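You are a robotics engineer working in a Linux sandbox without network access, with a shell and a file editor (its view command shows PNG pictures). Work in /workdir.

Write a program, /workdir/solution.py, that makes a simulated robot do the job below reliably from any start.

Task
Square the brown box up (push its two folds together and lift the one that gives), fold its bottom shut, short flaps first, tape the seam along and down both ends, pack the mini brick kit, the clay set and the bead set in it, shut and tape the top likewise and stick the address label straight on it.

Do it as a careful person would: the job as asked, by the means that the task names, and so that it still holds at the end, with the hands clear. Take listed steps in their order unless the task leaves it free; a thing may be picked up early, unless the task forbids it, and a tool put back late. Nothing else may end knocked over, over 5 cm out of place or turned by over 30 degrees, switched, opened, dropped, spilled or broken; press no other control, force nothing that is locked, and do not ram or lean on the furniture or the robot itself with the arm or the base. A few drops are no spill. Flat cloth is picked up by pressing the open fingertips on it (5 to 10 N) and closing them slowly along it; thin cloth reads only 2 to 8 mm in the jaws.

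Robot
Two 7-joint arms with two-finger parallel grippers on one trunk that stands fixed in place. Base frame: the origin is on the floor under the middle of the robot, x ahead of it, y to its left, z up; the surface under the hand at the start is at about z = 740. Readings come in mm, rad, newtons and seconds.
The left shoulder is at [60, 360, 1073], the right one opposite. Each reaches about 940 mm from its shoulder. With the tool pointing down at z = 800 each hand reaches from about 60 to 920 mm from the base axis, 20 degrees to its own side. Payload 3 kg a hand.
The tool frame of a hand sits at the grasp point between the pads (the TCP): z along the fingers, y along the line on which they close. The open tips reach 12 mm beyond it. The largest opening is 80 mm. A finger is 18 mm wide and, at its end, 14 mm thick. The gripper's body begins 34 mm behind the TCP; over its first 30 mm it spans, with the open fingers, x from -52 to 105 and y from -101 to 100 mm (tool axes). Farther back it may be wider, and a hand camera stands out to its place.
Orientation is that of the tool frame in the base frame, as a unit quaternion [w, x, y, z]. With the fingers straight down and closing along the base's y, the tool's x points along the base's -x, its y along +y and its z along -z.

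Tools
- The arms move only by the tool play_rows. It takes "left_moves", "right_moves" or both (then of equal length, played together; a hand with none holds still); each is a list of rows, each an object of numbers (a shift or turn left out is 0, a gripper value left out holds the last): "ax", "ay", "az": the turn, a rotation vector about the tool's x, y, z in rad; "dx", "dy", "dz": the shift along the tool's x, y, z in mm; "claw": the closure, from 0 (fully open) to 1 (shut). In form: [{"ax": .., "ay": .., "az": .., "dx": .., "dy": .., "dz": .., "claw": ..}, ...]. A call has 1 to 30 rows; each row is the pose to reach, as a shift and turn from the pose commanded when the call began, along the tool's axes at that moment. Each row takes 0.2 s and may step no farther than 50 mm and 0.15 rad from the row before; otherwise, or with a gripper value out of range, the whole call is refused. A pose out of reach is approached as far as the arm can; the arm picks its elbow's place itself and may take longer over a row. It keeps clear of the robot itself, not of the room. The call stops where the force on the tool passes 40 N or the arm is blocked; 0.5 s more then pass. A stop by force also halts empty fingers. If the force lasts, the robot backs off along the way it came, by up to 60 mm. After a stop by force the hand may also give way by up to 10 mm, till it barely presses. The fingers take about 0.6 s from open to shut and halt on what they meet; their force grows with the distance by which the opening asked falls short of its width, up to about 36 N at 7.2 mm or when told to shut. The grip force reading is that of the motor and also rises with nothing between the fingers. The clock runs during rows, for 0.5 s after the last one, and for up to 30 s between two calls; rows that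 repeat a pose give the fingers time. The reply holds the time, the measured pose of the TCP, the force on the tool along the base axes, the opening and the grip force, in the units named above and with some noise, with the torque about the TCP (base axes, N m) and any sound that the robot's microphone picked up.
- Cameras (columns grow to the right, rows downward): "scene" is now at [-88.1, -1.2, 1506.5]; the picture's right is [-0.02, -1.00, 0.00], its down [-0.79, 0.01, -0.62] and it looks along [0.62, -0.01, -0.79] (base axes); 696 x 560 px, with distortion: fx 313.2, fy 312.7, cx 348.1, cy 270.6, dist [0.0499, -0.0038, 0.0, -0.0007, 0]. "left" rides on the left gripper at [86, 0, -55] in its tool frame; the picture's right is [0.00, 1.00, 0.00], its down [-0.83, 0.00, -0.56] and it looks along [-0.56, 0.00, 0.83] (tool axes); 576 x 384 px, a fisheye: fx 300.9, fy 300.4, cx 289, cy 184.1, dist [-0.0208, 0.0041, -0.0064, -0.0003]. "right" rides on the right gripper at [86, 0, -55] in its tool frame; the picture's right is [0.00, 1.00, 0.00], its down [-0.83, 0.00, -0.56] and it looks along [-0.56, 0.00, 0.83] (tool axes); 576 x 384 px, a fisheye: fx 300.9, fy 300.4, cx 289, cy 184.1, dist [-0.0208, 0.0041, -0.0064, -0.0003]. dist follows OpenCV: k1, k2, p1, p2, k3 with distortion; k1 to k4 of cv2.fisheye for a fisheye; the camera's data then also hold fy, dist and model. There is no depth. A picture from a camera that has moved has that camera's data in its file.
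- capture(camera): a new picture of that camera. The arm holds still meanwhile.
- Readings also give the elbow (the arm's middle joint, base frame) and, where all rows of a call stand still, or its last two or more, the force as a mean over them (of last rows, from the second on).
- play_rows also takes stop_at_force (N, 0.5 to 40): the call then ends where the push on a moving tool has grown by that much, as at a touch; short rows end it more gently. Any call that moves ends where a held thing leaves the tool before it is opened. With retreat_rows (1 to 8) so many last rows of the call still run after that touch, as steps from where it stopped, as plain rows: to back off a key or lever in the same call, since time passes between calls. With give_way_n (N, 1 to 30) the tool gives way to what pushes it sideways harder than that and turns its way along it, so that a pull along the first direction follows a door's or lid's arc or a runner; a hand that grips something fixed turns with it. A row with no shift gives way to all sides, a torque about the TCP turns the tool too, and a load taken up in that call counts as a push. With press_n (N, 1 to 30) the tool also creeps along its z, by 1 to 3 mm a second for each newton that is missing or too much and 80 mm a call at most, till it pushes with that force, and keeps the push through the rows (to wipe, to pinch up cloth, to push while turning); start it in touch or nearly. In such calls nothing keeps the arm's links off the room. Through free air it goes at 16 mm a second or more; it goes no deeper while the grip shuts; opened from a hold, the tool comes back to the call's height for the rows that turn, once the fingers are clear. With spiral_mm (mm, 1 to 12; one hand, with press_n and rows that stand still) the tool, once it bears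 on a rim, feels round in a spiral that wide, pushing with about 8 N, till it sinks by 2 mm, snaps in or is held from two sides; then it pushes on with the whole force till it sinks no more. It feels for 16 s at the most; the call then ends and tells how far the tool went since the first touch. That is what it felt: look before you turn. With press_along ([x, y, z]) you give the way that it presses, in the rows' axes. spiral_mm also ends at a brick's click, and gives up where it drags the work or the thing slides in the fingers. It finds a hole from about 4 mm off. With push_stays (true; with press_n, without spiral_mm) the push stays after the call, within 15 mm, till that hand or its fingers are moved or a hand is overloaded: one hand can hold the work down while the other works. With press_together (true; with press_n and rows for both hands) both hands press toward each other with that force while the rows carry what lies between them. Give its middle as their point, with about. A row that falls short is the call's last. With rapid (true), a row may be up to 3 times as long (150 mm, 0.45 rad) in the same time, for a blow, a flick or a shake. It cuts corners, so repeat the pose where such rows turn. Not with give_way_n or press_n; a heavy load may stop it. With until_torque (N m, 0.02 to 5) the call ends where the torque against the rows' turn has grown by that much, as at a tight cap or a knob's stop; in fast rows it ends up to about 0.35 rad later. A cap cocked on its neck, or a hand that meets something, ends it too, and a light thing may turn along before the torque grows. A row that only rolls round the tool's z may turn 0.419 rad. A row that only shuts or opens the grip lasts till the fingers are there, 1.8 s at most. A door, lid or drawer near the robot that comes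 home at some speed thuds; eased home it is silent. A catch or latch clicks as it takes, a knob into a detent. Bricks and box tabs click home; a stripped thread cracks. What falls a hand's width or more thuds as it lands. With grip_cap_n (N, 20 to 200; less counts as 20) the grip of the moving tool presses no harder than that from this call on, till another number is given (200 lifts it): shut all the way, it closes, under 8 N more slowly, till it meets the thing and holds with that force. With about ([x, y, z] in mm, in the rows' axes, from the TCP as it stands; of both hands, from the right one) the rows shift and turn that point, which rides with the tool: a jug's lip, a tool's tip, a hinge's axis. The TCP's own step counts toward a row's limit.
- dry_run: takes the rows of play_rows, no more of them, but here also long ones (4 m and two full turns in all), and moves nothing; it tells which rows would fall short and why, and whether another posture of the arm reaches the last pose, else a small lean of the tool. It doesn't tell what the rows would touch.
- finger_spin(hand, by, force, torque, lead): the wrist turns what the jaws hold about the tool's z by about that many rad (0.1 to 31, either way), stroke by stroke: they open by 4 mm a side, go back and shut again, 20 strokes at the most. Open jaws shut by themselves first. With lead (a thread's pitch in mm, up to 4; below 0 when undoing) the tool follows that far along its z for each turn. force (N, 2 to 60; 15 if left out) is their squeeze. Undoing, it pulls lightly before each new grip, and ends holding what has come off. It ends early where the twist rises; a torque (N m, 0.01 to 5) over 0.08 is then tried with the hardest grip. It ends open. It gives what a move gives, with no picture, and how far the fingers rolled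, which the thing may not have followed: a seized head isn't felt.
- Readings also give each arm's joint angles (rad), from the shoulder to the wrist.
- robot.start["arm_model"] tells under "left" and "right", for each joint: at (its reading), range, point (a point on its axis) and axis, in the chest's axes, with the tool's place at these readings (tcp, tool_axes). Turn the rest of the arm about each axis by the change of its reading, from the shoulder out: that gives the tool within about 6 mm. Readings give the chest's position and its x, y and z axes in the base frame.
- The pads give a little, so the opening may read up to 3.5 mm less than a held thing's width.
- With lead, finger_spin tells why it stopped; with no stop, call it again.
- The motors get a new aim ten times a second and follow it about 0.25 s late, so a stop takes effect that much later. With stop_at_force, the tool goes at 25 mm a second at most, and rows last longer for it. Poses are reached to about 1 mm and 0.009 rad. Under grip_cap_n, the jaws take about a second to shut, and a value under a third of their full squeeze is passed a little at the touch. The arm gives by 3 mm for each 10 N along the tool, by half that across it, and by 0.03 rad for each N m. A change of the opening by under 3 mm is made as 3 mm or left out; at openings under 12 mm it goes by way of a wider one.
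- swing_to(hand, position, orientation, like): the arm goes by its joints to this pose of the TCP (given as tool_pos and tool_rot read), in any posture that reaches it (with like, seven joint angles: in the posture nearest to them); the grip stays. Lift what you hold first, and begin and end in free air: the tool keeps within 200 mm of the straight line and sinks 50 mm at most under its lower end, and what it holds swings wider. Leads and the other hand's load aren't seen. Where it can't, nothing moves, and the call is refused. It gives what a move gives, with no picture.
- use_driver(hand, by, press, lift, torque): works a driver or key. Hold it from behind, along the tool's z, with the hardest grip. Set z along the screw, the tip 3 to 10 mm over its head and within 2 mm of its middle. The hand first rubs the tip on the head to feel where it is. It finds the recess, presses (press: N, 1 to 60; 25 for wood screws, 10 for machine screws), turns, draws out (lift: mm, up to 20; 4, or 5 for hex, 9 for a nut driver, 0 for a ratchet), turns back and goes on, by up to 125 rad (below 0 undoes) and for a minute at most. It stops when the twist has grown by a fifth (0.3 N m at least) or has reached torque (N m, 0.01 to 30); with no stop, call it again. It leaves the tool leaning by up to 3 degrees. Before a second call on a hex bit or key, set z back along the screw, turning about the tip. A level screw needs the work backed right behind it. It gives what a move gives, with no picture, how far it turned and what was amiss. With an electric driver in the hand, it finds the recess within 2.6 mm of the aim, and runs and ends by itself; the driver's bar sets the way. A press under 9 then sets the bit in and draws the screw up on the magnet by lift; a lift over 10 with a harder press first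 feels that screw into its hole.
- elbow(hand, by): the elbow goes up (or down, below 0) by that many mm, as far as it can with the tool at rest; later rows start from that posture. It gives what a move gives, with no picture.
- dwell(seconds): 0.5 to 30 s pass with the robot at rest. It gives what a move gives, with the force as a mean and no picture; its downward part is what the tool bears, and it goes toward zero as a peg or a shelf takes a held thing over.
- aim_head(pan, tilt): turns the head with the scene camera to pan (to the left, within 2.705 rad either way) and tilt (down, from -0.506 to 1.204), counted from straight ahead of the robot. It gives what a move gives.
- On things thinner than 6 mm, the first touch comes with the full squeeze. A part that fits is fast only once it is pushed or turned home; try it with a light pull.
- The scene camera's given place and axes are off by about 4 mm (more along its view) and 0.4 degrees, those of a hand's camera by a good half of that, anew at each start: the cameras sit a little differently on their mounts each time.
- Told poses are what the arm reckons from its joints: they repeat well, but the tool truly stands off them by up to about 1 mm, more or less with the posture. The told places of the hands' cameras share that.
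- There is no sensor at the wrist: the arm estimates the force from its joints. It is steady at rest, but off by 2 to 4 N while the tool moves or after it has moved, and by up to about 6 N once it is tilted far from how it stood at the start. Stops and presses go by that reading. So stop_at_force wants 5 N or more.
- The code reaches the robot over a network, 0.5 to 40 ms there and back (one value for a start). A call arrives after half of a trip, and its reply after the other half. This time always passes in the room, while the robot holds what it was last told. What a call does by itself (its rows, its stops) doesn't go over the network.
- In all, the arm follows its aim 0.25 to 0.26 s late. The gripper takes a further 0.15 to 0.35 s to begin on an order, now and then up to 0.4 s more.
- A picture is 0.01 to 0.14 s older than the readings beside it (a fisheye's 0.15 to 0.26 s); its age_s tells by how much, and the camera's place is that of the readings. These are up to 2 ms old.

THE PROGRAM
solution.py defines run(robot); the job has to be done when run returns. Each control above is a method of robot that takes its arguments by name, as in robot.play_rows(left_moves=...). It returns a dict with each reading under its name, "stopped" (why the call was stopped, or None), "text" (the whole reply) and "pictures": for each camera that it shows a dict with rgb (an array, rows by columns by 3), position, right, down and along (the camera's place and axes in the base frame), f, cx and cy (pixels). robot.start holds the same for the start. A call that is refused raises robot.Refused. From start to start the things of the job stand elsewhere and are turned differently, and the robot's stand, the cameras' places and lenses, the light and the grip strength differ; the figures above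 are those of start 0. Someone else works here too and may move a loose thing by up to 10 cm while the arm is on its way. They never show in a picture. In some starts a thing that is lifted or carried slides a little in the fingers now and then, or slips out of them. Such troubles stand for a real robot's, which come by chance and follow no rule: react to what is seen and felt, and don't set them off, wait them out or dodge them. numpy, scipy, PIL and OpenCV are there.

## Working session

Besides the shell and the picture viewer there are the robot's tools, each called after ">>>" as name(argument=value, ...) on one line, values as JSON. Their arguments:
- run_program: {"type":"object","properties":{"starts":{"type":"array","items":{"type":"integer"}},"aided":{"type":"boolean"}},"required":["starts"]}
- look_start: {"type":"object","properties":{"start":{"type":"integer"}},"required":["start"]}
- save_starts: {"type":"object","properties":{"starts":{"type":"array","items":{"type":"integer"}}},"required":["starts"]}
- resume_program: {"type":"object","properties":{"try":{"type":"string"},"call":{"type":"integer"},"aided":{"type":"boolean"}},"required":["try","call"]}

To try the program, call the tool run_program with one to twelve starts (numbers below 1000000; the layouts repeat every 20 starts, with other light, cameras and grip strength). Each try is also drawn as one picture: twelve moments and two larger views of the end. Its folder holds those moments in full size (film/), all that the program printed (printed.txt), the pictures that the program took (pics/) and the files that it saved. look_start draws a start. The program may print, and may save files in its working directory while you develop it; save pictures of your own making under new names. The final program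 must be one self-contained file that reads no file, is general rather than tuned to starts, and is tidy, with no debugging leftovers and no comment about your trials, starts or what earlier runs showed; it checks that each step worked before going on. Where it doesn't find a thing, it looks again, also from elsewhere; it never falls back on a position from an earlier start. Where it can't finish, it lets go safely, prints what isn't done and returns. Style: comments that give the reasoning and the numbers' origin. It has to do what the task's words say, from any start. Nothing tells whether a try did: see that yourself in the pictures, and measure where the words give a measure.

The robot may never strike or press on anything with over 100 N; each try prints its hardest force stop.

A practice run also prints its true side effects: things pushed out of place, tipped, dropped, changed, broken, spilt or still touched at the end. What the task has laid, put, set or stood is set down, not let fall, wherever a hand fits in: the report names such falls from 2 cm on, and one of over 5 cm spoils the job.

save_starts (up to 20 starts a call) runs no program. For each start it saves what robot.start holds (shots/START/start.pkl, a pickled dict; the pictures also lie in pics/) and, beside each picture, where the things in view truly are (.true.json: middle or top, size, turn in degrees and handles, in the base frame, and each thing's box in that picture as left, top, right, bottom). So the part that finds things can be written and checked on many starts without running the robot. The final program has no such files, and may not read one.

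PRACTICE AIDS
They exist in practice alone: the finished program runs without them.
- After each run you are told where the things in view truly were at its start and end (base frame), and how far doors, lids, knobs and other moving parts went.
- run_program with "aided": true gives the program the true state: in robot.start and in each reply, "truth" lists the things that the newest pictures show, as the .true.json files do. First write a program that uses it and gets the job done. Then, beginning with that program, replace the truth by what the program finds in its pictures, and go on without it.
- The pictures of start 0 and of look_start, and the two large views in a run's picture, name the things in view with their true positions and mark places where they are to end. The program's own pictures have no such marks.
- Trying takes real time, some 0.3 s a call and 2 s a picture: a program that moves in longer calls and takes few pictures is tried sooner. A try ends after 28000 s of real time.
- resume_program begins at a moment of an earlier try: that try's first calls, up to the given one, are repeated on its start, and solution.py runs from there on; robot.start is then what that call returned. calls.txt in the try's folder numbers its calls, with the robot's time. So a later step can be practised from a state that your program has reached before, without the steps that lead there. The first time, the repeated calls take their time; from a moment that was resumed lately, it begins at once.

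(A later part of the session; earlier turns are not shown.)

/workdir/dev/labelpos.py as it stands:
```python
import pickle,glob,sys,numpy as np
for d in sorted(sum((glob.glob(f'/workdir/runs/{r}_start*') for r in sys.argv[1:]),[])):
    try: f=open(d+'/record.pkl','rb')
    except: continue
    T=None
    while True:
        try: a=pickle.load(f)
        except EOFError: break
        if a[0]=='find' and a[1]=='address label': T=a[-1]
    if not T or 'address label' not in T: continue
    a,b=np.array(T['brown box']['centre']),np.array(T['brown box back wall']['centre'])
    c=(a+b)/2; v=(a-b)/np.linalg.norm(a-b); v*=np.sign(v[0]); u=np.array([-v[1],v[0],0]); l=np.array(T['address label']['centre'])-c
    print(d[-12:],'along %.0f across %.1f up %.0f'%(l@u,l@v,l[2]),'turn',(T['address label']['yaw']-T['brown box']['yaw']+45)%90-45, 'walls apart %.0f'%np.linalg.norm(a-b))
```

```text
truly, parts that move: brown box back top flap turns from 90 (shut) to 0 (open) degrees: 0 at the start, 0 to 5.8 on the way, 2.2 at the end; brown box front top flap turns from 90 (shut) to 0 (open) degrees: 0 at the start, -0.5 to 1.7 on the way, 1.7 at the end; brown box back wall turns from 90 (shut) to 0 (open) degrees: 178 at the start, 45.1 to 178 on the way, 91.2 at the end; brown box left top flap turns from 90 (shut) to 0 (open) degrees: 0 at the start, 0 to 0 on the way, -0 at the end; brown box left wall turns from 90 (shut) to 0 (open) degrees: 2 at the start, 2 to 134.9 on the way, 88.8 at the end; brown box back bottom flap turns from 90 (shut) to 0 (open) degrees: 0 at the start, 0 to 90.5 on the way, 90.2 at the end; brown box front bottom flap turns from 90 (shut) to 0 (open) degrees: 0 at the start, 0 to 90.4 on the way, 90.4 at the end; brown box left bottom flap turns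 from 90 (shut) to 0 (open) degrees: 0 at the start, 0 to 164.9 on the way, 93.5 at the end
[13 lay_down call 250] Could not lay the box down: a pose was out of reach.
Could not lay the box down: a pose was out of reach.
Could not lay the box down: a pose was out of reach.
Not done: lay the box down; stand it up; draw it near; open its top wide; pack the brick kit; pack the clay set; pack the bead set; fold the top's short flaps; shut and tape the top; put the tape gun back; stick the label on; press the label on.

start 96: the program ran to its end; ended at 927 s after 749 calls; force stops 0; side effects: none; picture: runs/070_start96/film.png
truly, at the start (base frame, mm): brown box middle [452.0, -43.0, 742.0], turned -96.0 degrees; mini brick kit middle [445.0, 237.0, 760.0], turned 88.0 degrees; brown box inside top [407.0, -38.0, 828.0], turned -96.0 degrees; clay set middle [548.0, 193.0, 760.0], turned 78.0 degrees; bead set middle [655.0, -250.0, 757.0], turned 125.0 degrees; address label middle [670.0, 152.0, 815.0], turned -70.0 degrees; brown box back top flap middle [527.0, -221.0, 752.0], turned to 0.0 degrees (shut 90.0, open 0.0); brown box back wall middle [434.0, -211.0, 752.0], turned to 178.0 degrees (shut 90.0, open 0.0); label feeder middle [694.0, 161.0, 777.0], turned -70.0 degrees; brown box front top flap middle [545.0, -52.0, 742.0], turned to 0.0 degrees (shut 90.0, open 0.0); brown box left top flap middle [545.0, -17.0, 749.0], turned to 0.0 degrees (shut 90.0, open 0.0); brown box back bottom flap middle [341.0, -202.0, 752.0], turned to 0.0 degrees (shut 90.0, open 0.0); brown box left wall middle [456.0, -8.0, 749.0], turned to 2.0 degrees (shut 90.0, open 0.0); brown box front bottom flap middle [359.0, -33.0, 742.0], turned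 to 0.0 degrees (shut 90.0, open 0.0); brown box left bottom flap middle [366.0, 2.0, 749.0], turned to 0.0 degrees (shut 90.0, open 0.0); red tape gun middle [542.0, -513.0, 769.0], turned 18.0 degrees
truly, at the end (base frame, mm): brown box middle [508.0, -179.0, 792.0], turned -112.0 degrees; address label middle [378.0, -146.0, 845.0], turned 157.0 degrees; brown box left top flap middle [457.0, -78.0, 839.0], turned to 89.9 degrees (shut 90.0, open 0.0); brown box right top flap middle [396.0, -223.0, 839.0], turned to 89.9 degrees (shut 90.0, open 0.0); brown box left wall middle [471.0, -37.0, 792.0], turned to 87.8 degrees (shut 90.0, open 0.0); brown box front top flap middle [468.0, -163.0, 843.0], turned to 90.1 degrees (shut 90.0, open 0.0); brown box right wall middle [382.0, -264.0, 792.0], turned to 87.8 degrees (shut 90.0, open 0.0); brown box back top flap middle [385.0, -137.0, 843.0], turned to 90.1 degrees (shut 90.0, open 0.0); red tape gun middle [539.0, -512.0, 769.0], turned 18.0 degrees; label feeder middle [694.0, 161.0, 777.0], turned -70.0 degrees; brown box back wall middle [345.0, -121.0, 792.0], turned to 92.2 degrees (shut 90.0, open 0.0)
truly, parts that move: brown box back top flap turns from 90 (shut) to 0 (open) degrees: 0 at the start, -82.7 to 90.3 on the way, 90.1 at the end; brown box back wall turns from 90 (shut) to 0 (open) degrees: 178 at the start, 45.4 to 178 on the way, 92.2 at the end; brown box front top flap turns from 90 (shut) to 0 (open) degrees: 0 at the start, -83.4 to 90.4 on the way, 90.1 at the end; brown box left top flap turns from 90 (shut) to 0 (open) degrees: 0 at the start, 0 to 121 on the way, 89.9 at the end; brown box back bottom flap turns from 90 (shut) to 0 (open) degrees: 0 at the start, -1.5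 to 90.5 on the way, 90 at the end; brown box left wall turns from 90 (shut) to 0 (open) degrees: 2 at the start, 2 to 134.6 on the way, 87.8 at the end; brown box front bottom flap turns from 90 (shut) to 0 (open) degrees: 0 at the start, -1.5 to 90.3 on the way, 90 at the end; brown box left bottom flap turns from 90 (shut) to 0 (open) degrees: 0 at the start, 0 to 162.3 on the way, 89.7 at the end
[16 splay call 385] Could not open its top wide: stopped in row 5 (right hand): the held thing left the tool; the commanded pose is now the measured one.
The box is packed, taped and labelled.

start 98: the program ran to its end; ended at 924 s after 731 calls; force stops 0; side effects: none; picture: runs/070_start98/film.png
truly, at the start (base frame, mm): brown box middle [394.0, -231.0, 742.0], turned -86.0 degrees; mini brick kit middle [315.0, 156.0, 760.0], turned -86.0 degrees; brown box inside top [349.0, -234.0, 828.0], turned -86.0 degrees; clay set middle [414.0, 227.0, 760.0], turned 109.0 degrees; bead set middle [642.0, -90.0, 757.0], turned 178.0 degrees; address label middle [437.0, 12.0, 815.0], turned -104.0 degrees; label feeder middle [463.0, 6.0, 777.0], turned -104.0 degrees; brown box back top flap middle [499.0, -394.0, 752.0], turned to 0.0 degrees (shut 90.0, open 0.0); brown box back wall middle [405.0, -400.0, 752.0], turned to 178.0 degrees (shut 90.0, open 0.0); red tape gun middle [463.0, -612.0, 769.0], turned 25.0 degrees; brown box front top flap middle [487.0, -224.0, 742.0], turned to 0.0 degrees (shut 90.0, open 0.0); brown box back bottom flap middle [312.0, -406.0, 752.0], turned to 0.0 degrees (shut 90.0, open 0.0); brown box left top flap middle [481.0, -190.0, 749.0], turned to 0.0 degrees (shut 90.0, open 0.0); brown box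 left wall middle [391.0, -196.0, 749.0], turned to 2.0 degrees (shut 90.0, open 0.0); brown box front bottom flap middle [300.0, -237.0, 742.0], turned to 0.0 degrees (shut 90.0, open 0.0)
truly, at the end (base frame, mm): brown box middle [529.0, -285.0, 792.0], turned -125.0 degrees; address label middle [422.0, -226.0, 845.0], turned 146.0 degrees; brown box left top flap middle [503.0, -173.0, 839.0], turned to 89.9 degrees (shut 90.0, open 0.0); label feeder middle [463.0, 6.0, 777.0], turned -103.0 degrees; brown box right top flap middle [411.0, -301.0, 839.0], turned to 89.9 degrees (shut 90.0, open 0.0); brown box front top flap middle [494.0, -261.0, 843.0], turned to 90.1 degrees (shut 90.0, open 0.0); brown box left wall middle [527.0, -137.0, 792.0], turned to 88.7 degrees (shut 90.0, open 0.0); brown box back top flap middle [420.0, -213.0, 843.0], turned to 90.2 degrees (shut 90.0, open 0.0); red tape gun middle [464.0, -616.0, 769.0], turned 24.0 degrees; brown box right wall middle [387.0, -337.0, 792.0], turned to 88.7 degrees (shut 90.0, open 0.0); brown box back wall middle [385.0, -189.0, 792.0], turned to 91.3 degrees (shut 90.0, open 0.0)
truly, parts that move: brown box back top flap turns from 90 (shut) to 0 (open) degrees: 0 at the start, -82.7 to 90.3 on the way, 90.2 at the end; brown box back wall turns from 90 (shut) to 0 (open) degrees: 178 at the start, 45.4 to 178 on the way, 91.3 at the end; brown box front top flap turns from 90 (shut) to 0 (open) degrees: 0 at the start, -81.6 to 90.5 on the way, 90.1 at the end; brown box back bottom flap turns from 90 (shut) to 0 (open) degrees: 0 at the start, 0 to 90.5 on the way, 90 at the end; brown box left top flap turns from 90 (shut) to 0 (open) degrees: 0 at the start, -0.1 to 117.2 on the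 way, 89.9 at the end; brown box left wall turns from 90 (shut) to 0 (open) degrees: 2 at the start, 2 to 134.6 on the way, 88.7 at the end; brown box front bottom flap turns from 90 (shut) to 0 (open) degrees: 0 at the start, 0 to 90.4 on the way, 90 at the end; brown box left bottom flap turns from 90 (shut) to 0 (open) degrees: 0 at the start, 0 to 163 on the way, 89.7 at the end
The box is packed, taped and labelled.
```

```bash
cd /workdir; cp final_061.py solution.py; python dev/labelpos.py 070; grep -v "capture\|find \|refit" runs/070_start95/log.txt | sed -n '/== 12 /,$p' | cut -c1-520
```

```text
070_start100 along -6 across -41.9 up 53 turn 1.0 walls apart 173
070_start104 along 0 across -42.3 up 53 turn 0.0 walls apart 174
/070_start88 along -3 across -42.7 up 53 turn -1.0 walls apart 174
/070_start89 along -18 across -42.0 up 53 turn 0.0 walls apart 174
/070_start90 along -6 across -47.0 up 53 turn -1.0 walls apart 174
/070_start91 along -1 across -41.6 up 53 turn 0.0 walls apart 174
/070_start92 along -2 across -41.6 up 53 turn 1.0 walls apart 174
/070_start93 along -6 across -42.2 up 53 turn 1.0 walls apart 174
/070_start94 along 1 across -43.7 up 53 turn 0.0 walls apart 174
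/070_start95 along 0 across 0.0 up 68 turn 0.0 walls apart 170
/070_start96 along -12 across -47.0 up 53 turn -1.0 walls apart 173
/070_start98 along -10 across -35.2 up 53 turn 1.0 walls apart 173
== 12 return_gun (call 235, 281s)
  #236 282s set_down R[ 379 -562  885] F[ 2 -2 -1] w22.0 T[ 0.3 -0.4 -0.1] gun@[-30  16   9] y69 t90 g25 
  #237 286s set_down R[ 399 -519  786] F[ 1  0 -3] w22.0 gun@[-30  17   9] y11 t0 g24 
  #238 287s feel R[ 399 -519  783] F[ 0  0 -3] w22.0 gun@[-30  18  10] y11 t0 g25 
  #239 288s feel R[ 399 -519  780] F[ 1  0 -4] w22.0 gun@[-29  17  10] y11 t0 g25 
  #240 289s feel R[ 399 -519  777] F[ 0  0 -3] w22.0 gun@[-30  18   9] y11 t0 g25 
  #241 290s feel R[ 399 -519  774] F[ 0  0 -4] w22.0 gun@[-30  17   9] y11 t0 g25 
  #242 290s feel R[ 399 -519  771] F[ 1 -1 -4] w22.0 gun@[-30  18  10] y11 t0 g25 
  #243 291s feel R[ 399 -519  770] F[ 0  0 -3] w22.0 gun@[-30  17  10] y11 t0 g25 
  #244 292s feel R[ 399 -519  769] F[-1  0  3] w22.0 gun@[-29  17  10] y11 t0 g25 
  #245 294s grip R[ 399 -519  769] F[1 0 1] w64.1 
  #246 296s set_down R[ 398 -518  869] F[1 0 0] w64.1 
   cpu 0.2
== 13 lay_down (call 247, 296s)
  #248 298s rise L[ 384 -154 1003] F[ 2  3 -1] w79.9 T[-0.  -0.1 -0.5] R[ 399 -518  894] F[ 1 -1  0] w64.1 gap195(15, 6) ql[-0.3  1.1  1.6  2.2 -1.9  1.4  1.8] qr[-2.4  1.1  1.6  2.8 -1.5  0.8  0.2] | right hand out of reach, approached as far as the arm can: row 1 (row 1: the arm would meet the robot's body; short by 16.0 mm and 0.0 rad) 
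  #249 dry right_moves right hand would fall short: row 1, 2, 3, 4 (row 1: the arm would meet the robot's body; short by 28.0 mm and 0.0 rad; another posture of the arm reaches the last pose)
  #250 298s rise R[ 399 -518  893] F[ 1 -1 -1] w64.1 gap195(15, 14) ql[-0.3  1.1  1.6  2.2 -1.9  1.4  1.8] qr[-2.4  1.1  1.6  2.8 -1.5  0.8  0.2] | right hand out of reach, approached as far as the arm can: row 1 (row 1: the arm would meet the robot's body; short by 28.0 mm and 0.0 rad) 
Traceback (most recent call last):
  File "solution.py", line 2603, in f
    try: step()
         ~~~~^^
  File "solution.py", line 2071, in lay_down
    self.carry(self.plan.to_side(self.box))
    ~~~~~~~~~~^^^^^^^^^^^^^^^^^^^^^^^^^^^^^
  File "solution.py", line 2036, in carry
    self.approach(lambda: renewed().whole(), Carry.CLAW)
    ~~~~~~~~~~~~~^^^^^^^^^^^^^^^^^^^^^^^^^^^^^^^^^^^^^^^
  File "solution.py", line 2022, in approach
    self.rig.enter(planned, claw, [hand for hand in HANDS if hand not in staying], staying)
    ~~~~~~~~~~~~~~^^^^^^^^^^^^^^^^^^^^^^^^^^^^^^^^^^^^^^^^^^^^^^^^^^^^^^^^^^^^^^^^^^^^^^^^^
  File "solution.py", line 1314, in enter
    self.rise(above)
    ~~~~~~~~~^^^^^^^
  File "solution.py", line 1375, in rise
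    self.move({hand: next((way for way in ways if not self.jams({hand: way})), ways[0])})
    ~~~~~~~~~^^^^^^^^^^^^^^^^^^^^^^^^^^^^^^^^^^^^^^^^^^^^^^^^^^^^^^^^^^^^^^^^^^^^^^^^^^^^
  File "solution.py", line 1200, in move
    raise Stopped(reply["stopped"] or "a pose was out of reach")
<run_path>.Stopped: a pose was out of reach

  #251 300s clear_hands L[ 386 -153 1034] F[ 1  1 -4] w79.9 
  #252 301s rise L[ 385 -153 1131] F[ 2  0 -3] w79.9 
  #253 302s grip L[ 385 -153 1130] F[ 0  0 -1] w79.9 
  #254 303s clear_hands R[ 399 -518  893] F[ 1 -1 -1] w64.1 gap213(15, 6) ql[-0.3  1.   1.9  2.1 -1.7  1.5  1.6] qr[-2.4  1.1  1.6  2.8 -1.5  0.8  0.2] | right hand out of reach, approached as far as the arm can: row 1 (row 1: the arm would meet the robot's body; short by 7.0 mm and 0.0 rad) 
  #255 303s rise R[ 399 -518  893] F[ 1 -1 -1] w64.1 gap213(15, 6) ql[-0.3  1.   1.9  2.1 -1.7  1.5  1.6] qr[-2.4  1.1  1.6  2.8 -1.5  0.8  0.2] | right hand out of reach, approached as far as the arm can: row 1 (row 1: the arm would meet the robot's body; short by 28.0 mm and 0.0 rad) 
  #256 dry right_moves right hand would fall short: row 1, 2, 3, 4 (row 1: the arm would meet the robot's body; short by 28.0 mm and 0.0 rad; another posture of the arm reaches the last pose)
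  #257 304s rise R[ 399 -518  893] F[ 1 -1 -1] w64.1 gap213(15, 6) ql[-0.3  1.   1.9  2.1 -1.7  1.5  1.6] qr[-2.4  1.1  1.6  2.8 -1.5  0.8  0.2] | right hand out of reach, approached as far as the arm can: row 1 (row 1: the arm would meet the robot's body; short by 28.0 mm and 0.0 rad) 
  #258 305s rise L[ 385 -153 1130] F[ 0  0 -1] w79.9 R[ 399 -518  893] F[ 1 -1 -1] w64.1 gap213(15, 6) ql[-0.3  1.   1.9  2.1 -1.7  1.5  1.6] qr[-2.4  1.1  1.6  2.8 -1.5  0.8  0.2] | right hand out of reach, approached as far as the arm can: row 1 (row 1: the arm would meet the robot's body; short by 28.0 mm and 0.0 rad) 
  #259 dry right_moves right hand would fall short: row 1, 2, 3, 4 (row 1: the arm would meet the robot's body; short by 28.0 mm and 0.0 rad; another posture of the arm reaches the last pose)
  #260 305s rise R[ 399 -518  893] F[ 1 -1 -1] w64.1 gap213(15, 6) ql[-0.3  1.   1.9  2.1 -1.7  1.5  1.6] qr[-2.4  1.1  1.6  2.8 -1.5  0.8  0.2] | right hand out of reach, approached as far as the arm can: row 1 (row 1: the arm would meet the robot's body; short by 28.0 mm and 0.0 rad) 
  #261 306s clear_hands L[ 385 -153 1160] F[ 2  2 -3] w79.9 
  #262 307s grip L[ 385 -153 1160] F[ 2  2 -3] w79.9 
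  #263 308s clear_hands R[ 399 -518  893] F[ 1 -1 -1] w64.1 gap225(15, 6) ql[-0.3  1.   1.9  2.1 -1.7  1.5  1.6] qr[-2.4  1.1  1.6  2.8 -1.5  0.8  0.2] | right hand out of reach, approached as far as the arm can: row 1 (row 1: the arm would meet the robot's body; short by 10.0 mm and 0.0 rad) 
  #264 309s rise R[ 399 -518  893] F[ 1 -1 -1] w64.1 gap225(15, 6) ql[-0.3  1.   1.9  2.1 -1.7  1.5  1.6] qr[-2.4  1.1  1.6  2.8 -1.5  0.8  0.2] | right hand out of reach, approached as far as the arm can: row 1 (row 1: the arm would meet the robot's body; short by 28.0 mm and 0.0 rad) 
  #265 dry right_moves right hand would fall short: row 1, 2, 3, 4 (row 1: the arm would meet the robot's body; short by 28.0 mm and 0.0 rad; another posture of the arm reaches the last pose)
  #266 310s rise R[ 399 -518  893] F[ 1 -1 -1] w64.1 gap225(15, 6) ql[-0.3  1.   1.9  2.1 -1.7  1.5  1.6] qr[-2.4  1.1  1.6  2.8 -1.5  0.8  0.2] | right hand out of reach, approached as far as the arm can: row 1 (row 1: the arm would meet the robot's body; short by 28.0 mm and 0.0 rad) 
  #267 310s rise L[ 385 -153 1160] F[ 2  2 -3] w79.9 R[ 399 -518  893] F[ 1 -1 -1] w64.1 gap225(15, 6) ql[-0.3  1.   1.9  2.1 -1.7  1.5  1.6] qr[-2.4  1.1  1.6  2.8 -1.5  0.8  0.2] | right hand out of reach, approached as far as the arm can: row 1 (row 1: the arm would meet the robot's body; short by 28.0 mm and 0.0 rad) 
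  #268 dry right_moves right hand would fall short: row 1, 2, 3, 4 (row 1: the arm would meet the robot's body; short by 28.0 mm and 0.0 rad; another posture of the arm reaches the last pose)
  #269 311s rise R[ 399 -518  893] F[ 1 -1 -1] w64.1 gap225(15, 6) ql[-0.3  1.   1.9  2.1 -1.7  1.5  1.6] qr[-2.4  1.1  1.6  2.8 -1.5  0.8  0.2] | right hand out of reach, approached as far as the arm can: row 1 (row 1: the arm would meet the robot's body; short by 28.0 mm and 0.0 rad) 
  #270 312s clear_hands L[ 385 -153 1191] F[ 1  1 -4] w79.9 
  #271 313s grip L[ 385 -153 1190] F[ 1  1 -4] w79.9 
  #272 314s clear_hands R[ 399 -518  893] F[ 0 -1 -1] w64.1 gap239(15, 6) ql[-0.3  1.   1.9  2.  -1.7  1.5  1.5] qr[-2.4  1.1  1.6  2.8 -1.5  0.8  0.2] | right hand out of reach, approached as far as the arm can: row 1 (row 1: the arm would meet the robot's body; short by 10.0 mm and 0.0 rad) 
  #273 314s rise R[ 399 -518  893] F[ 0 -1 -1] w64.1 gap239(15, 6) ql[-0.3  1.   1.9  2.  -1.7  1.5  1.5] qr[-2.4  1.1  1.6  2.8 -1.5  0.8  0.2] | right hand out of reach, approached as far as the arm can: row 1 (row 1: the arm would meet the robot's body; short by 28.0 mm and 0.0 rad) 
  #274 dry right_moves right hand would fall short: row 1, 2, 3, 4 (row 1: the arm would meet the robot's body; short by 28.0 mm and 0.0 rad; another posture of the arm reaches the last pose)
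  #275 315s rise R[ 399 -518  893] F[ 0 -1 -1] w64.1 gap239(15, 6) ql[-0.3  1.   1.9  2.  -1.7  1.5  1.5] qr[-2.4  1.1  1.6  2.8 -1.5  0.8  0.2] | right hand out of reach, approached as far as the arm can: row 1 (row 1: the arm would meet the robot's body; short by 28.0 mm and 0.0 rad) 
== end (call 275, 315s)
```

```bash
cd /workdir; grep -v "capture\|find \|refit" runs/070_start90/log.txt | sed -n '/== 20 /,/== 22 /p' | cut -c1-480 | head -60
```

```text
== 20 fold_short_flaps (call 479, 598s)
  #480 599s rise L[ 411 -148 1130] F[-2  0  1] w48.3 R[ 500 -448 1130] F[0 1 0] w55.8 
  #481 601s enter L[ 465   92 1130] F[-1  0  0] w80.1 R[ 467 -388 1130] F[ 1  1 -1] w79.7 
  #482 dry left_moves right_moves ok
  #486 603s enter L[ 472   40 1131] F[-1  1  0] w80.1 R[ 352 -332 1130] F[ 1  1 -1] w79.7 
  #487 dry left_moves right_moves ok
  #488 604s approach L[473  40 977] F[-1  0  2] w80.1 R[ 352 -332  977] F[1 1 0] w79.7 
  #492 606s fold_short_flaps L[470  30 907] F[0 0 2] w80.1 R[ 356 -322  906] F[ 2  2 -1] w79.7 T[-0.4  0.3 -0.1] box[ 499 -171 792] y-108 w88 b90,90,90,90 t2,2,-82,-80 
  #493 611s fold_short_flaps L[456 -13 839] F[-1 -4  8] w80.1 R[ 370 -280  838] F[1 2 8] w79.9 box[ 499 -171 792] y-108 w88 b90,90,90,90 t122,123,-82,-80 
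  #494 613s fold_short_flaps dwell L[456 -13 839] F[-1 -4  7] w80.1 R[ 370 -280  837] F[1 2 8] w80.1 box[ 499 -171 792] y-108 w88 b90,90,90,90 t122,124,-82,-80 
  #495 615s fold_short_flaps L[456 -12 912] F[0 0 0] w80.1 R[ 369 -280  912] F[2 1 1] w79.7 box[ 499 -171 792] y-108 w88 b90,90,90,90 t68,69,-82,-80 
   cpu 0.9
== 21 fold_long_flaps (call 495, 615s)
  #496 617s rise L[ 456  -12 1130] F[-1  1 -1] w80.1 R[ 370 -279 1130] F[1 1 0] w79.7 
  #497 619s enter L[ 467   94 1130] F[0 1 0] w80.1 R[ 468 -386 1130] F[0 1 0] w79.7 
  #498 dry left_moves right_moves ok
  #502 624s swing swing_to R[ 470 -430 1130] F[2 1 0] w79.7 qr[ 0.2 -0.5 -0.3  2.4 -0.1  1.2 -0.1] 
   REFUSED swing_to it found no way there; nothing moved
  #503 629s swing swing_to L[ 361 -130 1130] F[0 0 2] w80.1 ql[-0.3  1.1  1.9  2.  -1.3  1.6  1.5] 
  #504 630s enter L[ 361 -130 1130] F[-1 -1  2] w80.1 
  #505 dry left_moves left hand would fall short: row 22, 23, 24 (row 22: the arm would meet the other arm; short by 24.0 mm and 0.122 rad; another posture of the arm reaches the last pose)
  #506 634s swing swing_to R[ 596 -264 1130] F[1 1 0] w79.7 qr[ 0.5  0.3 -0.5  1.5  0.3  1.9 -2.8] 
  #507 637s enter R[ 597 -264 1130] F[1 0 0] w26.2 
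  #508 dry right_moves left_moves ok
  #509 639s approach L[ 361 -131  903] F[-2  0  1] w80.1 R[ 597 -264  960] F[1 1 0] w23.1 
  #513 641s fold_long_flaps L[ 361 -131  848] F[-2  1  3] w80.1 box[ 499 -171 792] y-108 w88 b90,90,90,90 t96,96,-82,-80 
  #514 643s fold_long_flaps R[ 589 -262  826] F[ 0  0 -1] w23.1 
  #515 650s fold_long_flaps R[ 456 -218  878] F[ 2 -1  4] w23.1 box[ 498 -171 792] y-108 w88 b90,90,90,90 t96,96,-82,56 
  #516 651s fold_long_flaps R[ 450 -216  859] F[ 1  0 11] w23.1 box[ 498 -171 792] y-108 w88 b90,90,90,90 t96,96,-82,90 
  #517 652s hold_down R[ 450 -216  859] F[ 0  0 16] w23.1 
  #518 657s fold_long_flaps L[ 199 -130  957] F[-2  0  1] w80.1 R[ 450 -216  859] F[ 0  0 16] w23.1 gap89(15, 6) ql[ 0.8  0.   0.6  2.4 -0.8  0.7  2.1] qr[ 0.6  0.4 -0.4  2.2  0.5  1.3 -3. ] | left hand out of reach, approached as far as the arm can: row 12 (row 12: joint 7 at its end (1 is at the shoulder); short by 9.0 mm and 0.017 rad) box[ 498 -171 792] y-108 w88 b90,90,90,90 t90,90,-82,90 
Traceback (most recent call last):
  File "solution.py", line 2603, in f
    try: step()
         ~~~~^^
  File "solution.py", line 2158, in fold_long_flaps
    rig.move({"left": left[count:count + 3]}, 25)
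    ~~~~~~~~^^^^^^^^^^^^^^^^^^^^^^^^^^^^^^^^^^^^^
  File "solution.py", line 1200, in move
    raise Stopped(reply["stopped"] or "a pose was out of reach")
<run_path>.Stopped: a pose was out of reach

  #519 658s clear_hands L[ 199 -130  986] F[-2  0  1] w80.1 R[ 450 -216  859] F[ 0  0 15] w23.1 
  #520 660s rise L[ 200 -130 1130] F[-1  0  1] w80.1 R[ 450 -216  859] F[-1 -1 16] w23.1 gap35(19, 7) 
  #521 661s grip L[ 200 -130 1130] F[-1  0  1] w80.1 R[ 450 -216  859] F[ 0  0 16] w23.1 gap36(19, 7) 
  #522 662s clear_hands R[ 450 -216  889] F[ 0 -1 -1] w23.1 T[-0.1 -0.1 -0.6] gap40(19, 7) box[ 488 -170 792] y-109 w88 b90,90,90,90 t88,85,-82,41 
  #523 664s rise R[ 450 -216 1130] F[0 0 1] w23.1 box[ 488 -170 792] y-109 w88 b90,90,90,90 t87,81,-82,24 
  #524 666s grip R[ 450 -216 1130] F[-1  0  1] w79.6 
  #525 671s enter L[ 490  120 1131] F[-1  1  1] w80.1 R[ 500 -440 1131] F[2 1 1] w79.6 
  #526 dry left_moves right_moves ok
  #530 672s enter L[ 469   93 1130] F[0 1 0] w80.1 R[ 468 -387 1130] F[1 0 0] w79.6 
  #531 dry left_moves right_moves ok
  #535 673s enter L[ 490  120 1131] F[ 0  1 -1] w80.1 R[ 500 -440 1130] F[1 2 0] w79.6 
  #536 dry left_moves right_moves ok
== 21 fold_long_flaps (call 539, 673s)
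  #540 675s enter L[ 458   97 1130] F[0 1 0] w80.1 R[ 458 -383 1130] F[1 1 0] w79.6 
  #541 dry left_moves right_moves ok
  #545 677s swing swing_to R[ 470 -430 1130] F[0 1 0] w79.6 qr[ 0.2 -0.5 -0.3  2.4 -0.1  1.2 -0. ] 
  #546 681s swing swing_to L[ 350 -125 1131] F[-2  0  2] w80.1 ql[-0.6 -1.1  1.2  2.1  1.   1.3  0. ] 
  #547 682s enter L[ 350 -125 1130] F[-2  0  2] w80.1 
```

```bash
cd /workdir && cat src/6_rig.py
```

```text
# ---------------------------------------------------------------------------------- the robot
class Stopped(Trouble):
    """The robot ended a move early."""


class Rig:
    """The robot, commanded in poses of the base frame."""

    TRAVEL = 1130  # hands cross the table and change posture this high, 110 mm over the standing box

    def __init__(self, robot):
        self.robot, self.reply = robot, robot.start
        self.arms = {hand: Arm(robot.start, hand) for hand in HANDS}
        self.aim = {hand: self.pose(hand) for hand in HANDS}
        self.first = {hand: self.joints(hand)[0] for hand in HANDS}
        self.casts = {}   # each camera's picture of the table's grey
        self.shifts = {}  # corrections to the cameras' told places
        self.sounds = ""

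    def call(self, control, **arguments):
        """Works a control, and keeps its readings and what was heard."""
        self.reply = getattr(self.robot, control)(**arguments)
        self.sounds += "".join(line for line in self.reply["text"].splitlines() if line.startswith("heard"))
        return self.reply

    def pose(self, hand):
        w, x, y, z = self.reply[hand + "_tool_rot"]
        return np.array(self.reply[hand + "_tool_pos"]), Rotation.from_quat([x, y, z, w]).as_matrix()

    def joints(self, hand):
        return np.array([self.reply[hand + "_joint angles"]])

    def force(self, hand):
        return np.array(self.reply[hand + "_ft_force"])

    def torque(self, hand):
        return np.array(self.reply[hand + "_wrist_torque"])

    def opening(self, hand):
        return self.reply[hand + "_grip_width"]

    def rows(self, hand, poses, claw=None):
        """Poses as the robot takes them: shifts and turns from the hand's aim."""
        origin, axes = self.aim[hand]
        return [dict(zip(("dx", "dy", "dz", "ax", "ay", "az", "claw"),
                         map(float, [*axes.T @ (p - origin), *rotvec(axes.T @ R), *[claw] * (claw is not None)])))
                for p, R in poses]

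    def move(self, paths, pace=45, claw=None, **options):
        """Plays {hand: [pose, ...]} at no more than `pace` mm a row (0.2 s).  `claw` may differ by hand.

        The robot takes 30 rows a call, of up to 50 mm and 0.15 rad.  After a stop it aims at where it is.
        """
        claws = claw if isinstance(claw, dict) else dict.fromkeys(HANDS, claw)
        steps = subdivide({hand: [self.aim[hand], *path] for hand, path in paths.items()}, pace, 0.14)
        for first in range(1, max(map(len, steps.values())), 30):
            batch = {hand: poses[first:first + 30] for hand, poses in steps.items()}
            reply = self.call("play_rows", **{hand + "_moves": self.rows(hand, poses, claws[hand])
                                              for hand, poses in batch.items()}, **options)
            self.aim.update({hand: poses[-1] for hand, poses in batch.items()})
            if reply["stopped"] or "out of reach" in reply["text"]:
                self.aim.update({hand: self.pose(hand) for hand in (HANDS if reply["stopped"] else batch)})
                raise Stopped(reply["stopped"] or "a pose was out of reach")

    def go(self, poses, pace=45, claw=None):
        self.move({hand: [pose] for hand, pose in poses.items()}, pace, claw)

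    def grip(self, hand, claw, force=200):
        """Moves only the fingers; a `force` of 200 is the robot's word for no cap."""
        self.move({hand: [self.aim[hand]] * 2}, claw=claw, grip_cap_n=force)

    def feel(self, poses, push, goal, depths):
        """Goes to poses(depth), depth by depth, till push() has grown by `goal`.  Gives that depth, or None."""
        before = push()
        for depth in depths:
            self.go(poses(depth))
            if push() - before >= goal:
                return depth
        return None

    # ------------------------------------------------------------------------------ postures
    def overhead(self, hand, pose, height=TRAVEL):
        """A pose raised to the travelling height, and drawn in where the arm could not reach it there."""
        position, R = raised(pose, height)
        reach = position - R[:, 2] * 250 - self.arms[hand].points[1]  # from shoulder to wrist, 740 mm at the most
        spare = math.sqrt(max(720 ** 2 - reach[2] ** 2, 0)) / norm(reach[:2])
        return position + vec(*reach[:2], 0) * min(spare - 1, 0), R

    def scores(self, paths, entering, staying):
        """The ease of playing paths side by side, for each left posture with each right one; and those postures.

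        A hand that is `entering` comes to its path from above, as it stands (None) or after a swing.  One
        that is `staying` goes on from where it is.  Any other is free to choose its posture later.
        """
        steps = subdivide({hand: [self.aim[hand] if hand in staying else self.overhead(hand, path[0]), *path]
                           for hand, path in paths.items()}, 40, 0.14)
        lead = subdivide({hand: [self.aim[hand], steps[hand][0]] for hand in entering}, 40, 0.14)
        count, waiting = max(map(len, steps.values())), max(map(len, lead.values()), default=0)
        eases, postures, hopeful, balls = {}, {}, {}, {}
        for hand, arm in self.arms.items():
            now = self.joints(hand)
            ease, starts, trail = vec(0.5), [None], np.tile(now, (count, 1, 1))
            if hand in staying:
                ease, trail = arm.follow(now, steps[hand])
                ease = vec(0.5) if entering else ease  # it has no choice, so it is only in the other's way
            elif hand in entering:
                lead_ease, way = arm.follow(now, lead[hand])
                starts = np.vstack([way[-1], arm.postures(steps[hand][0])])
                ease, trail = arm.follow(starts, steps[hand])
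                ease[0] = min(ease[0], lead_ease[0])
                # A swing takes time and is less foreseeable, so it has to be clearly better.
                ease[1:] -= np.clip(ease[1:], 0, 0.5) * (0.4 + 0.03 * np.abs(starts[1:] - now).sum(1))
                starts = [None, *starts[1:]]
            elif hand in paths:
                starts = np.vstack([now, arm.postures(steps[hand][0])])
                ease, trail = arm.follow(starts, steps[hand])
            if isinstance(paths, Laden):
                ease = np.minimum(ease, np.maximum(arm.elbow_room(trail[::2]), 0.01))
            if isinstance(paths, Among) and hand in paths:
                ease = np.minimum(ease, np.maximum(arm.wrist_room(trail, paths.obstacles), -0.1))
            trail = np.concatenate([np.tile(now, (waiting, len(ease), 1)), trail])
            if hand in entering:
                trail[:waiting, 0] = way[:, 0]
            hopeful[hand] = ease > min(ease.max(), 0) - 0.05
            centres, radii = arm.balls(trail[::2, hopeful[hand]].reshape(-1, 7))
            eases[hand], postures[hand] = ease, starts
            balls[hand] = centres.reshape(-1, hopeful[hand].sum(), len(radii), 3), radii
        score = np.minimum.outer(eases["left"], eases["right"])
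        if entering or staying or len(paths) == 2:
            room = np.full(score.shape, -9.0)  # the robot stops by itself where these balls come within 30 mm
            room[np.ix_(hopeful["left"], hopeful["right"])] = (gaps(balls["left"], balls["right"]) - 30) / 100
            score = np.minimum(score, room)
        return score + 1e-3 * np.add.outer(eases["left"], eases["right"]), postures

    def choices(self, paths, entering=(), staying=()):
        """Ways to play paths, the best first: (ease, {hand: posture to swing to beforehand, or None}).

        `paths` may be a list of such, which the left hand plays from one posture while the right one changes its own.
        """
        first, *others = paths if isinstance(paths, list) else [paths]
        score, postures = self.scores(first, entering, staying)
        for other in others:
            score = np.minimum(score, self.scores(other, entering, staying)[0].max(1, keepdims=True))
        order = np.dstack(np.unravel_index(np.argsort(-score, axis=None), score.shape))[0]
        return [(score[i, j], {"left": postures["left"][i], "right": postures["right"][j]}) for i, j in order]

    def swing(self, hand, pose, posture):
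        x, y, z, w = map(float, Rotation.from_matrix(pose[1]).as_quat())
        reply = self.call("swing_to", hand=hand, position=pose[0].tolist(), orientation=[w, x, y, z],
                          like=posture.tolist())
        self.aim[hand] = self.pose(hand) if reply["stopped"] else pose
        if reply["stopped"]:
            raise Stopped(reply["stopped"])

    def jams(self, paths):
        """The hands whose arms the robot itself foresees getting stuck on these paths; the model here can miss that.

        A dry run takes 30 rows, so the steps are as short as that allows.
        """
        for shift, swing in ((45, 0.15), (70, 0.22), (100, 0.3), (180, 0.6), (400, 1.2)):
            steps = subdivide({hand: [self.aim[hand], *path] for hand, path in paths.items()}, shift, swing)
            if max(map(len, steps.values())) <= 31:
                break
        moves = {hand + "_moves": self.rows(hand, poses[1:31]) for hand, poses in steps.items()}
        text = self.robot.dry_run(**moves)["text"]
        if len(paths) == 2 and "meet the other arm" in text:
            return HANDS
        return [hand for hand in paths if re.search(hand + r" hand would fall short[^\n]*at its end", text)]

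    def enter(self, paths, claw=None, hands=HANDS, staying=()):
        """Brings the hands over the starts of their paths, in postures from which these can be played.

        The robot may refuse a swing or foresee a jam; then the next best postures are taken.
        """
        ahead = paths[0] if isinstance(paths, list) else paths
        above = {hand: self.overhead(hand, ahead[hand][0]) for hand in hands if hand in ahead}
        self.rise(above)
        refused, jamming = [], []

        def untried(postures):
            """No swing that was refused, and not the same postures as when the arms would have jammed."""
            def alike(hand, q):
                return np.abs((self.joints(hand) if postures[hand] is None else postures[hand]) - q).max() < 0.3

            return not (any(postures[hand] is not None and alike(hand, q) for hand, q in refused)
                        or any(all(alike(hand, q) for hand, q in stuck.items()) for stuck in jamming))

        for attempt in range(9):
            options = (option for option in self.choices(paths, above, staying) if untried(option[1]))
            ease, postures = next(options, (-1, {}))
            try:
                if attempt == 0 and ease < 0 or attempt == 4:
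                    self.untangle(above)
                    refused = []
                elif ease > -0.15:
                    swings = [hand for hand in above if postures[hand] is not None]
                    if len(swings) < len(above):
                        self.go({hand: pose for hand, pose in above.items() if hand not in swings}, claw=claw)
                    for hand in swings:
                        refused.append((hand, postures[hand]))
                        self.swing(hand, above[hand], postures[hand])
                        refused.pop()
                    if swings and claw is not None:
                        self.go(above, claw=claw)
                    jammed = self.jams({hand: ahead[hand] for hand in (*above, *staying)})
                    stuck = {hand: self.joints(hand) for hand in jammed if hand in above}
                    if not stuck or len(jamming) > 2:
                        return
                    jamming.append(stuck)
            except (Stopped, self.robot.Refused):
                continue
        if not jamming:
            raise Trouble("the arms find no posture for the next step")

    def ways_up(self, hand):
        """Other ways up than the straight one: out from the shoulder, for an arm that is folded tight, and tipping."""
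        low, (position, R) = raised(self.aim[hand], 950), self.overhead(hand, self.aim[hand], 1040)
        out = unit((position - self.arms[hand].points[1]) * (1, 1, 0))
        tips = [np.eye(3)] + [turn(heading(yaw), 30) for yaw in range(0, 360, 60)]
        return [[shifted(low, out * far / 2), (position + out * far, tip @ R)] for tip in tips for far in (0, 80, 160)]

    def rise(self, hands):
        """Lifts the hands to the travelling height; less where the arms would jam, but clear of the standing box.

        Up to z = 950, over all else, they go straight up.
        """
        if all(self.aim[hand][0][2] > self.TRAVEL - 1 for hand in hands):
            return
        for height in (self.TRAVEL, 1080, 1040, 1000):
            paths = {hand: [raised(self.aim[hand], 950), self.overhead(hand, self.aim[hand], height)] for hand in hands}
            if self.choices(paths, staying=hands)[0][0] > 0:
                break
        with contextlib.suppress(Stopped):
            self.move(paths)
        for hand in hands:
            if self.aim[hand][0][2] < 980:
                ways = self.ways_up(hand)
                self.move({hand: next((way for way in ways if not self.jams({hand: way})), ways[0])})

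    def untangle(self, hands):
        """Takes the hands out to their own sides, with the elbows up as the robot started.

        The robot refuses a swing for which it finds no way; from another place it mostly finds one.
        """
        self.rise(hands)
        for hand in hands:
            side = vec(470, SIDES[hand] * 330 - 100, self.TRAVEL)
            for via in (side, side + (90, 0, 60), side + (0, SIDES[hand] * 150, 120), None):
                try:
                    self.swing(hand, (side, lean(X)), self.first[hand])
                    break
                except (Stopped, self.robot.Refused):
                    if via is not None:
                        with contextlib.suppress(Stopped):
                            self.go({hand: (via, self.aim[hand][1])})

    # ------------------------------------------------------------------------------ cameras
    def look(self, *cameras):
        """New views.  The robot's own parts are masked out of them."""
        views = []
        for camera in cameras:
            picture = self.robot.capture(camera=camera)["pictures"][camera]
            balls = [(vec(60, y, 780), 110) for y in (360, -360)]  # the arms' feet
            for hand, arm in self.arms.items():
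                if hand != camera:
                    centres, radii = arm.balls(self.joints(hand))
                    balls += zip(centres[0], radii + 14)
                (tcp, R), half = self.pose(hand), self.opening(hand) / 2
                balls += [(tcp + R @ (0, side * (half + y), z), radius) for side in (1, -1)
                          for y, z, radius in ((7, 4, 17), (13, -12, 19), (17, -27, 21))]
                balls += [(tcp + R @ (0, y, -63), 40) for y in range(-90, 91, 20)]
            views.append(View(picture, balls, self.casts.get(camera), self.shifts.get(camera, 0.0)))
            self.casts.setdefault(camera, views[-1].grey)
        return views
```

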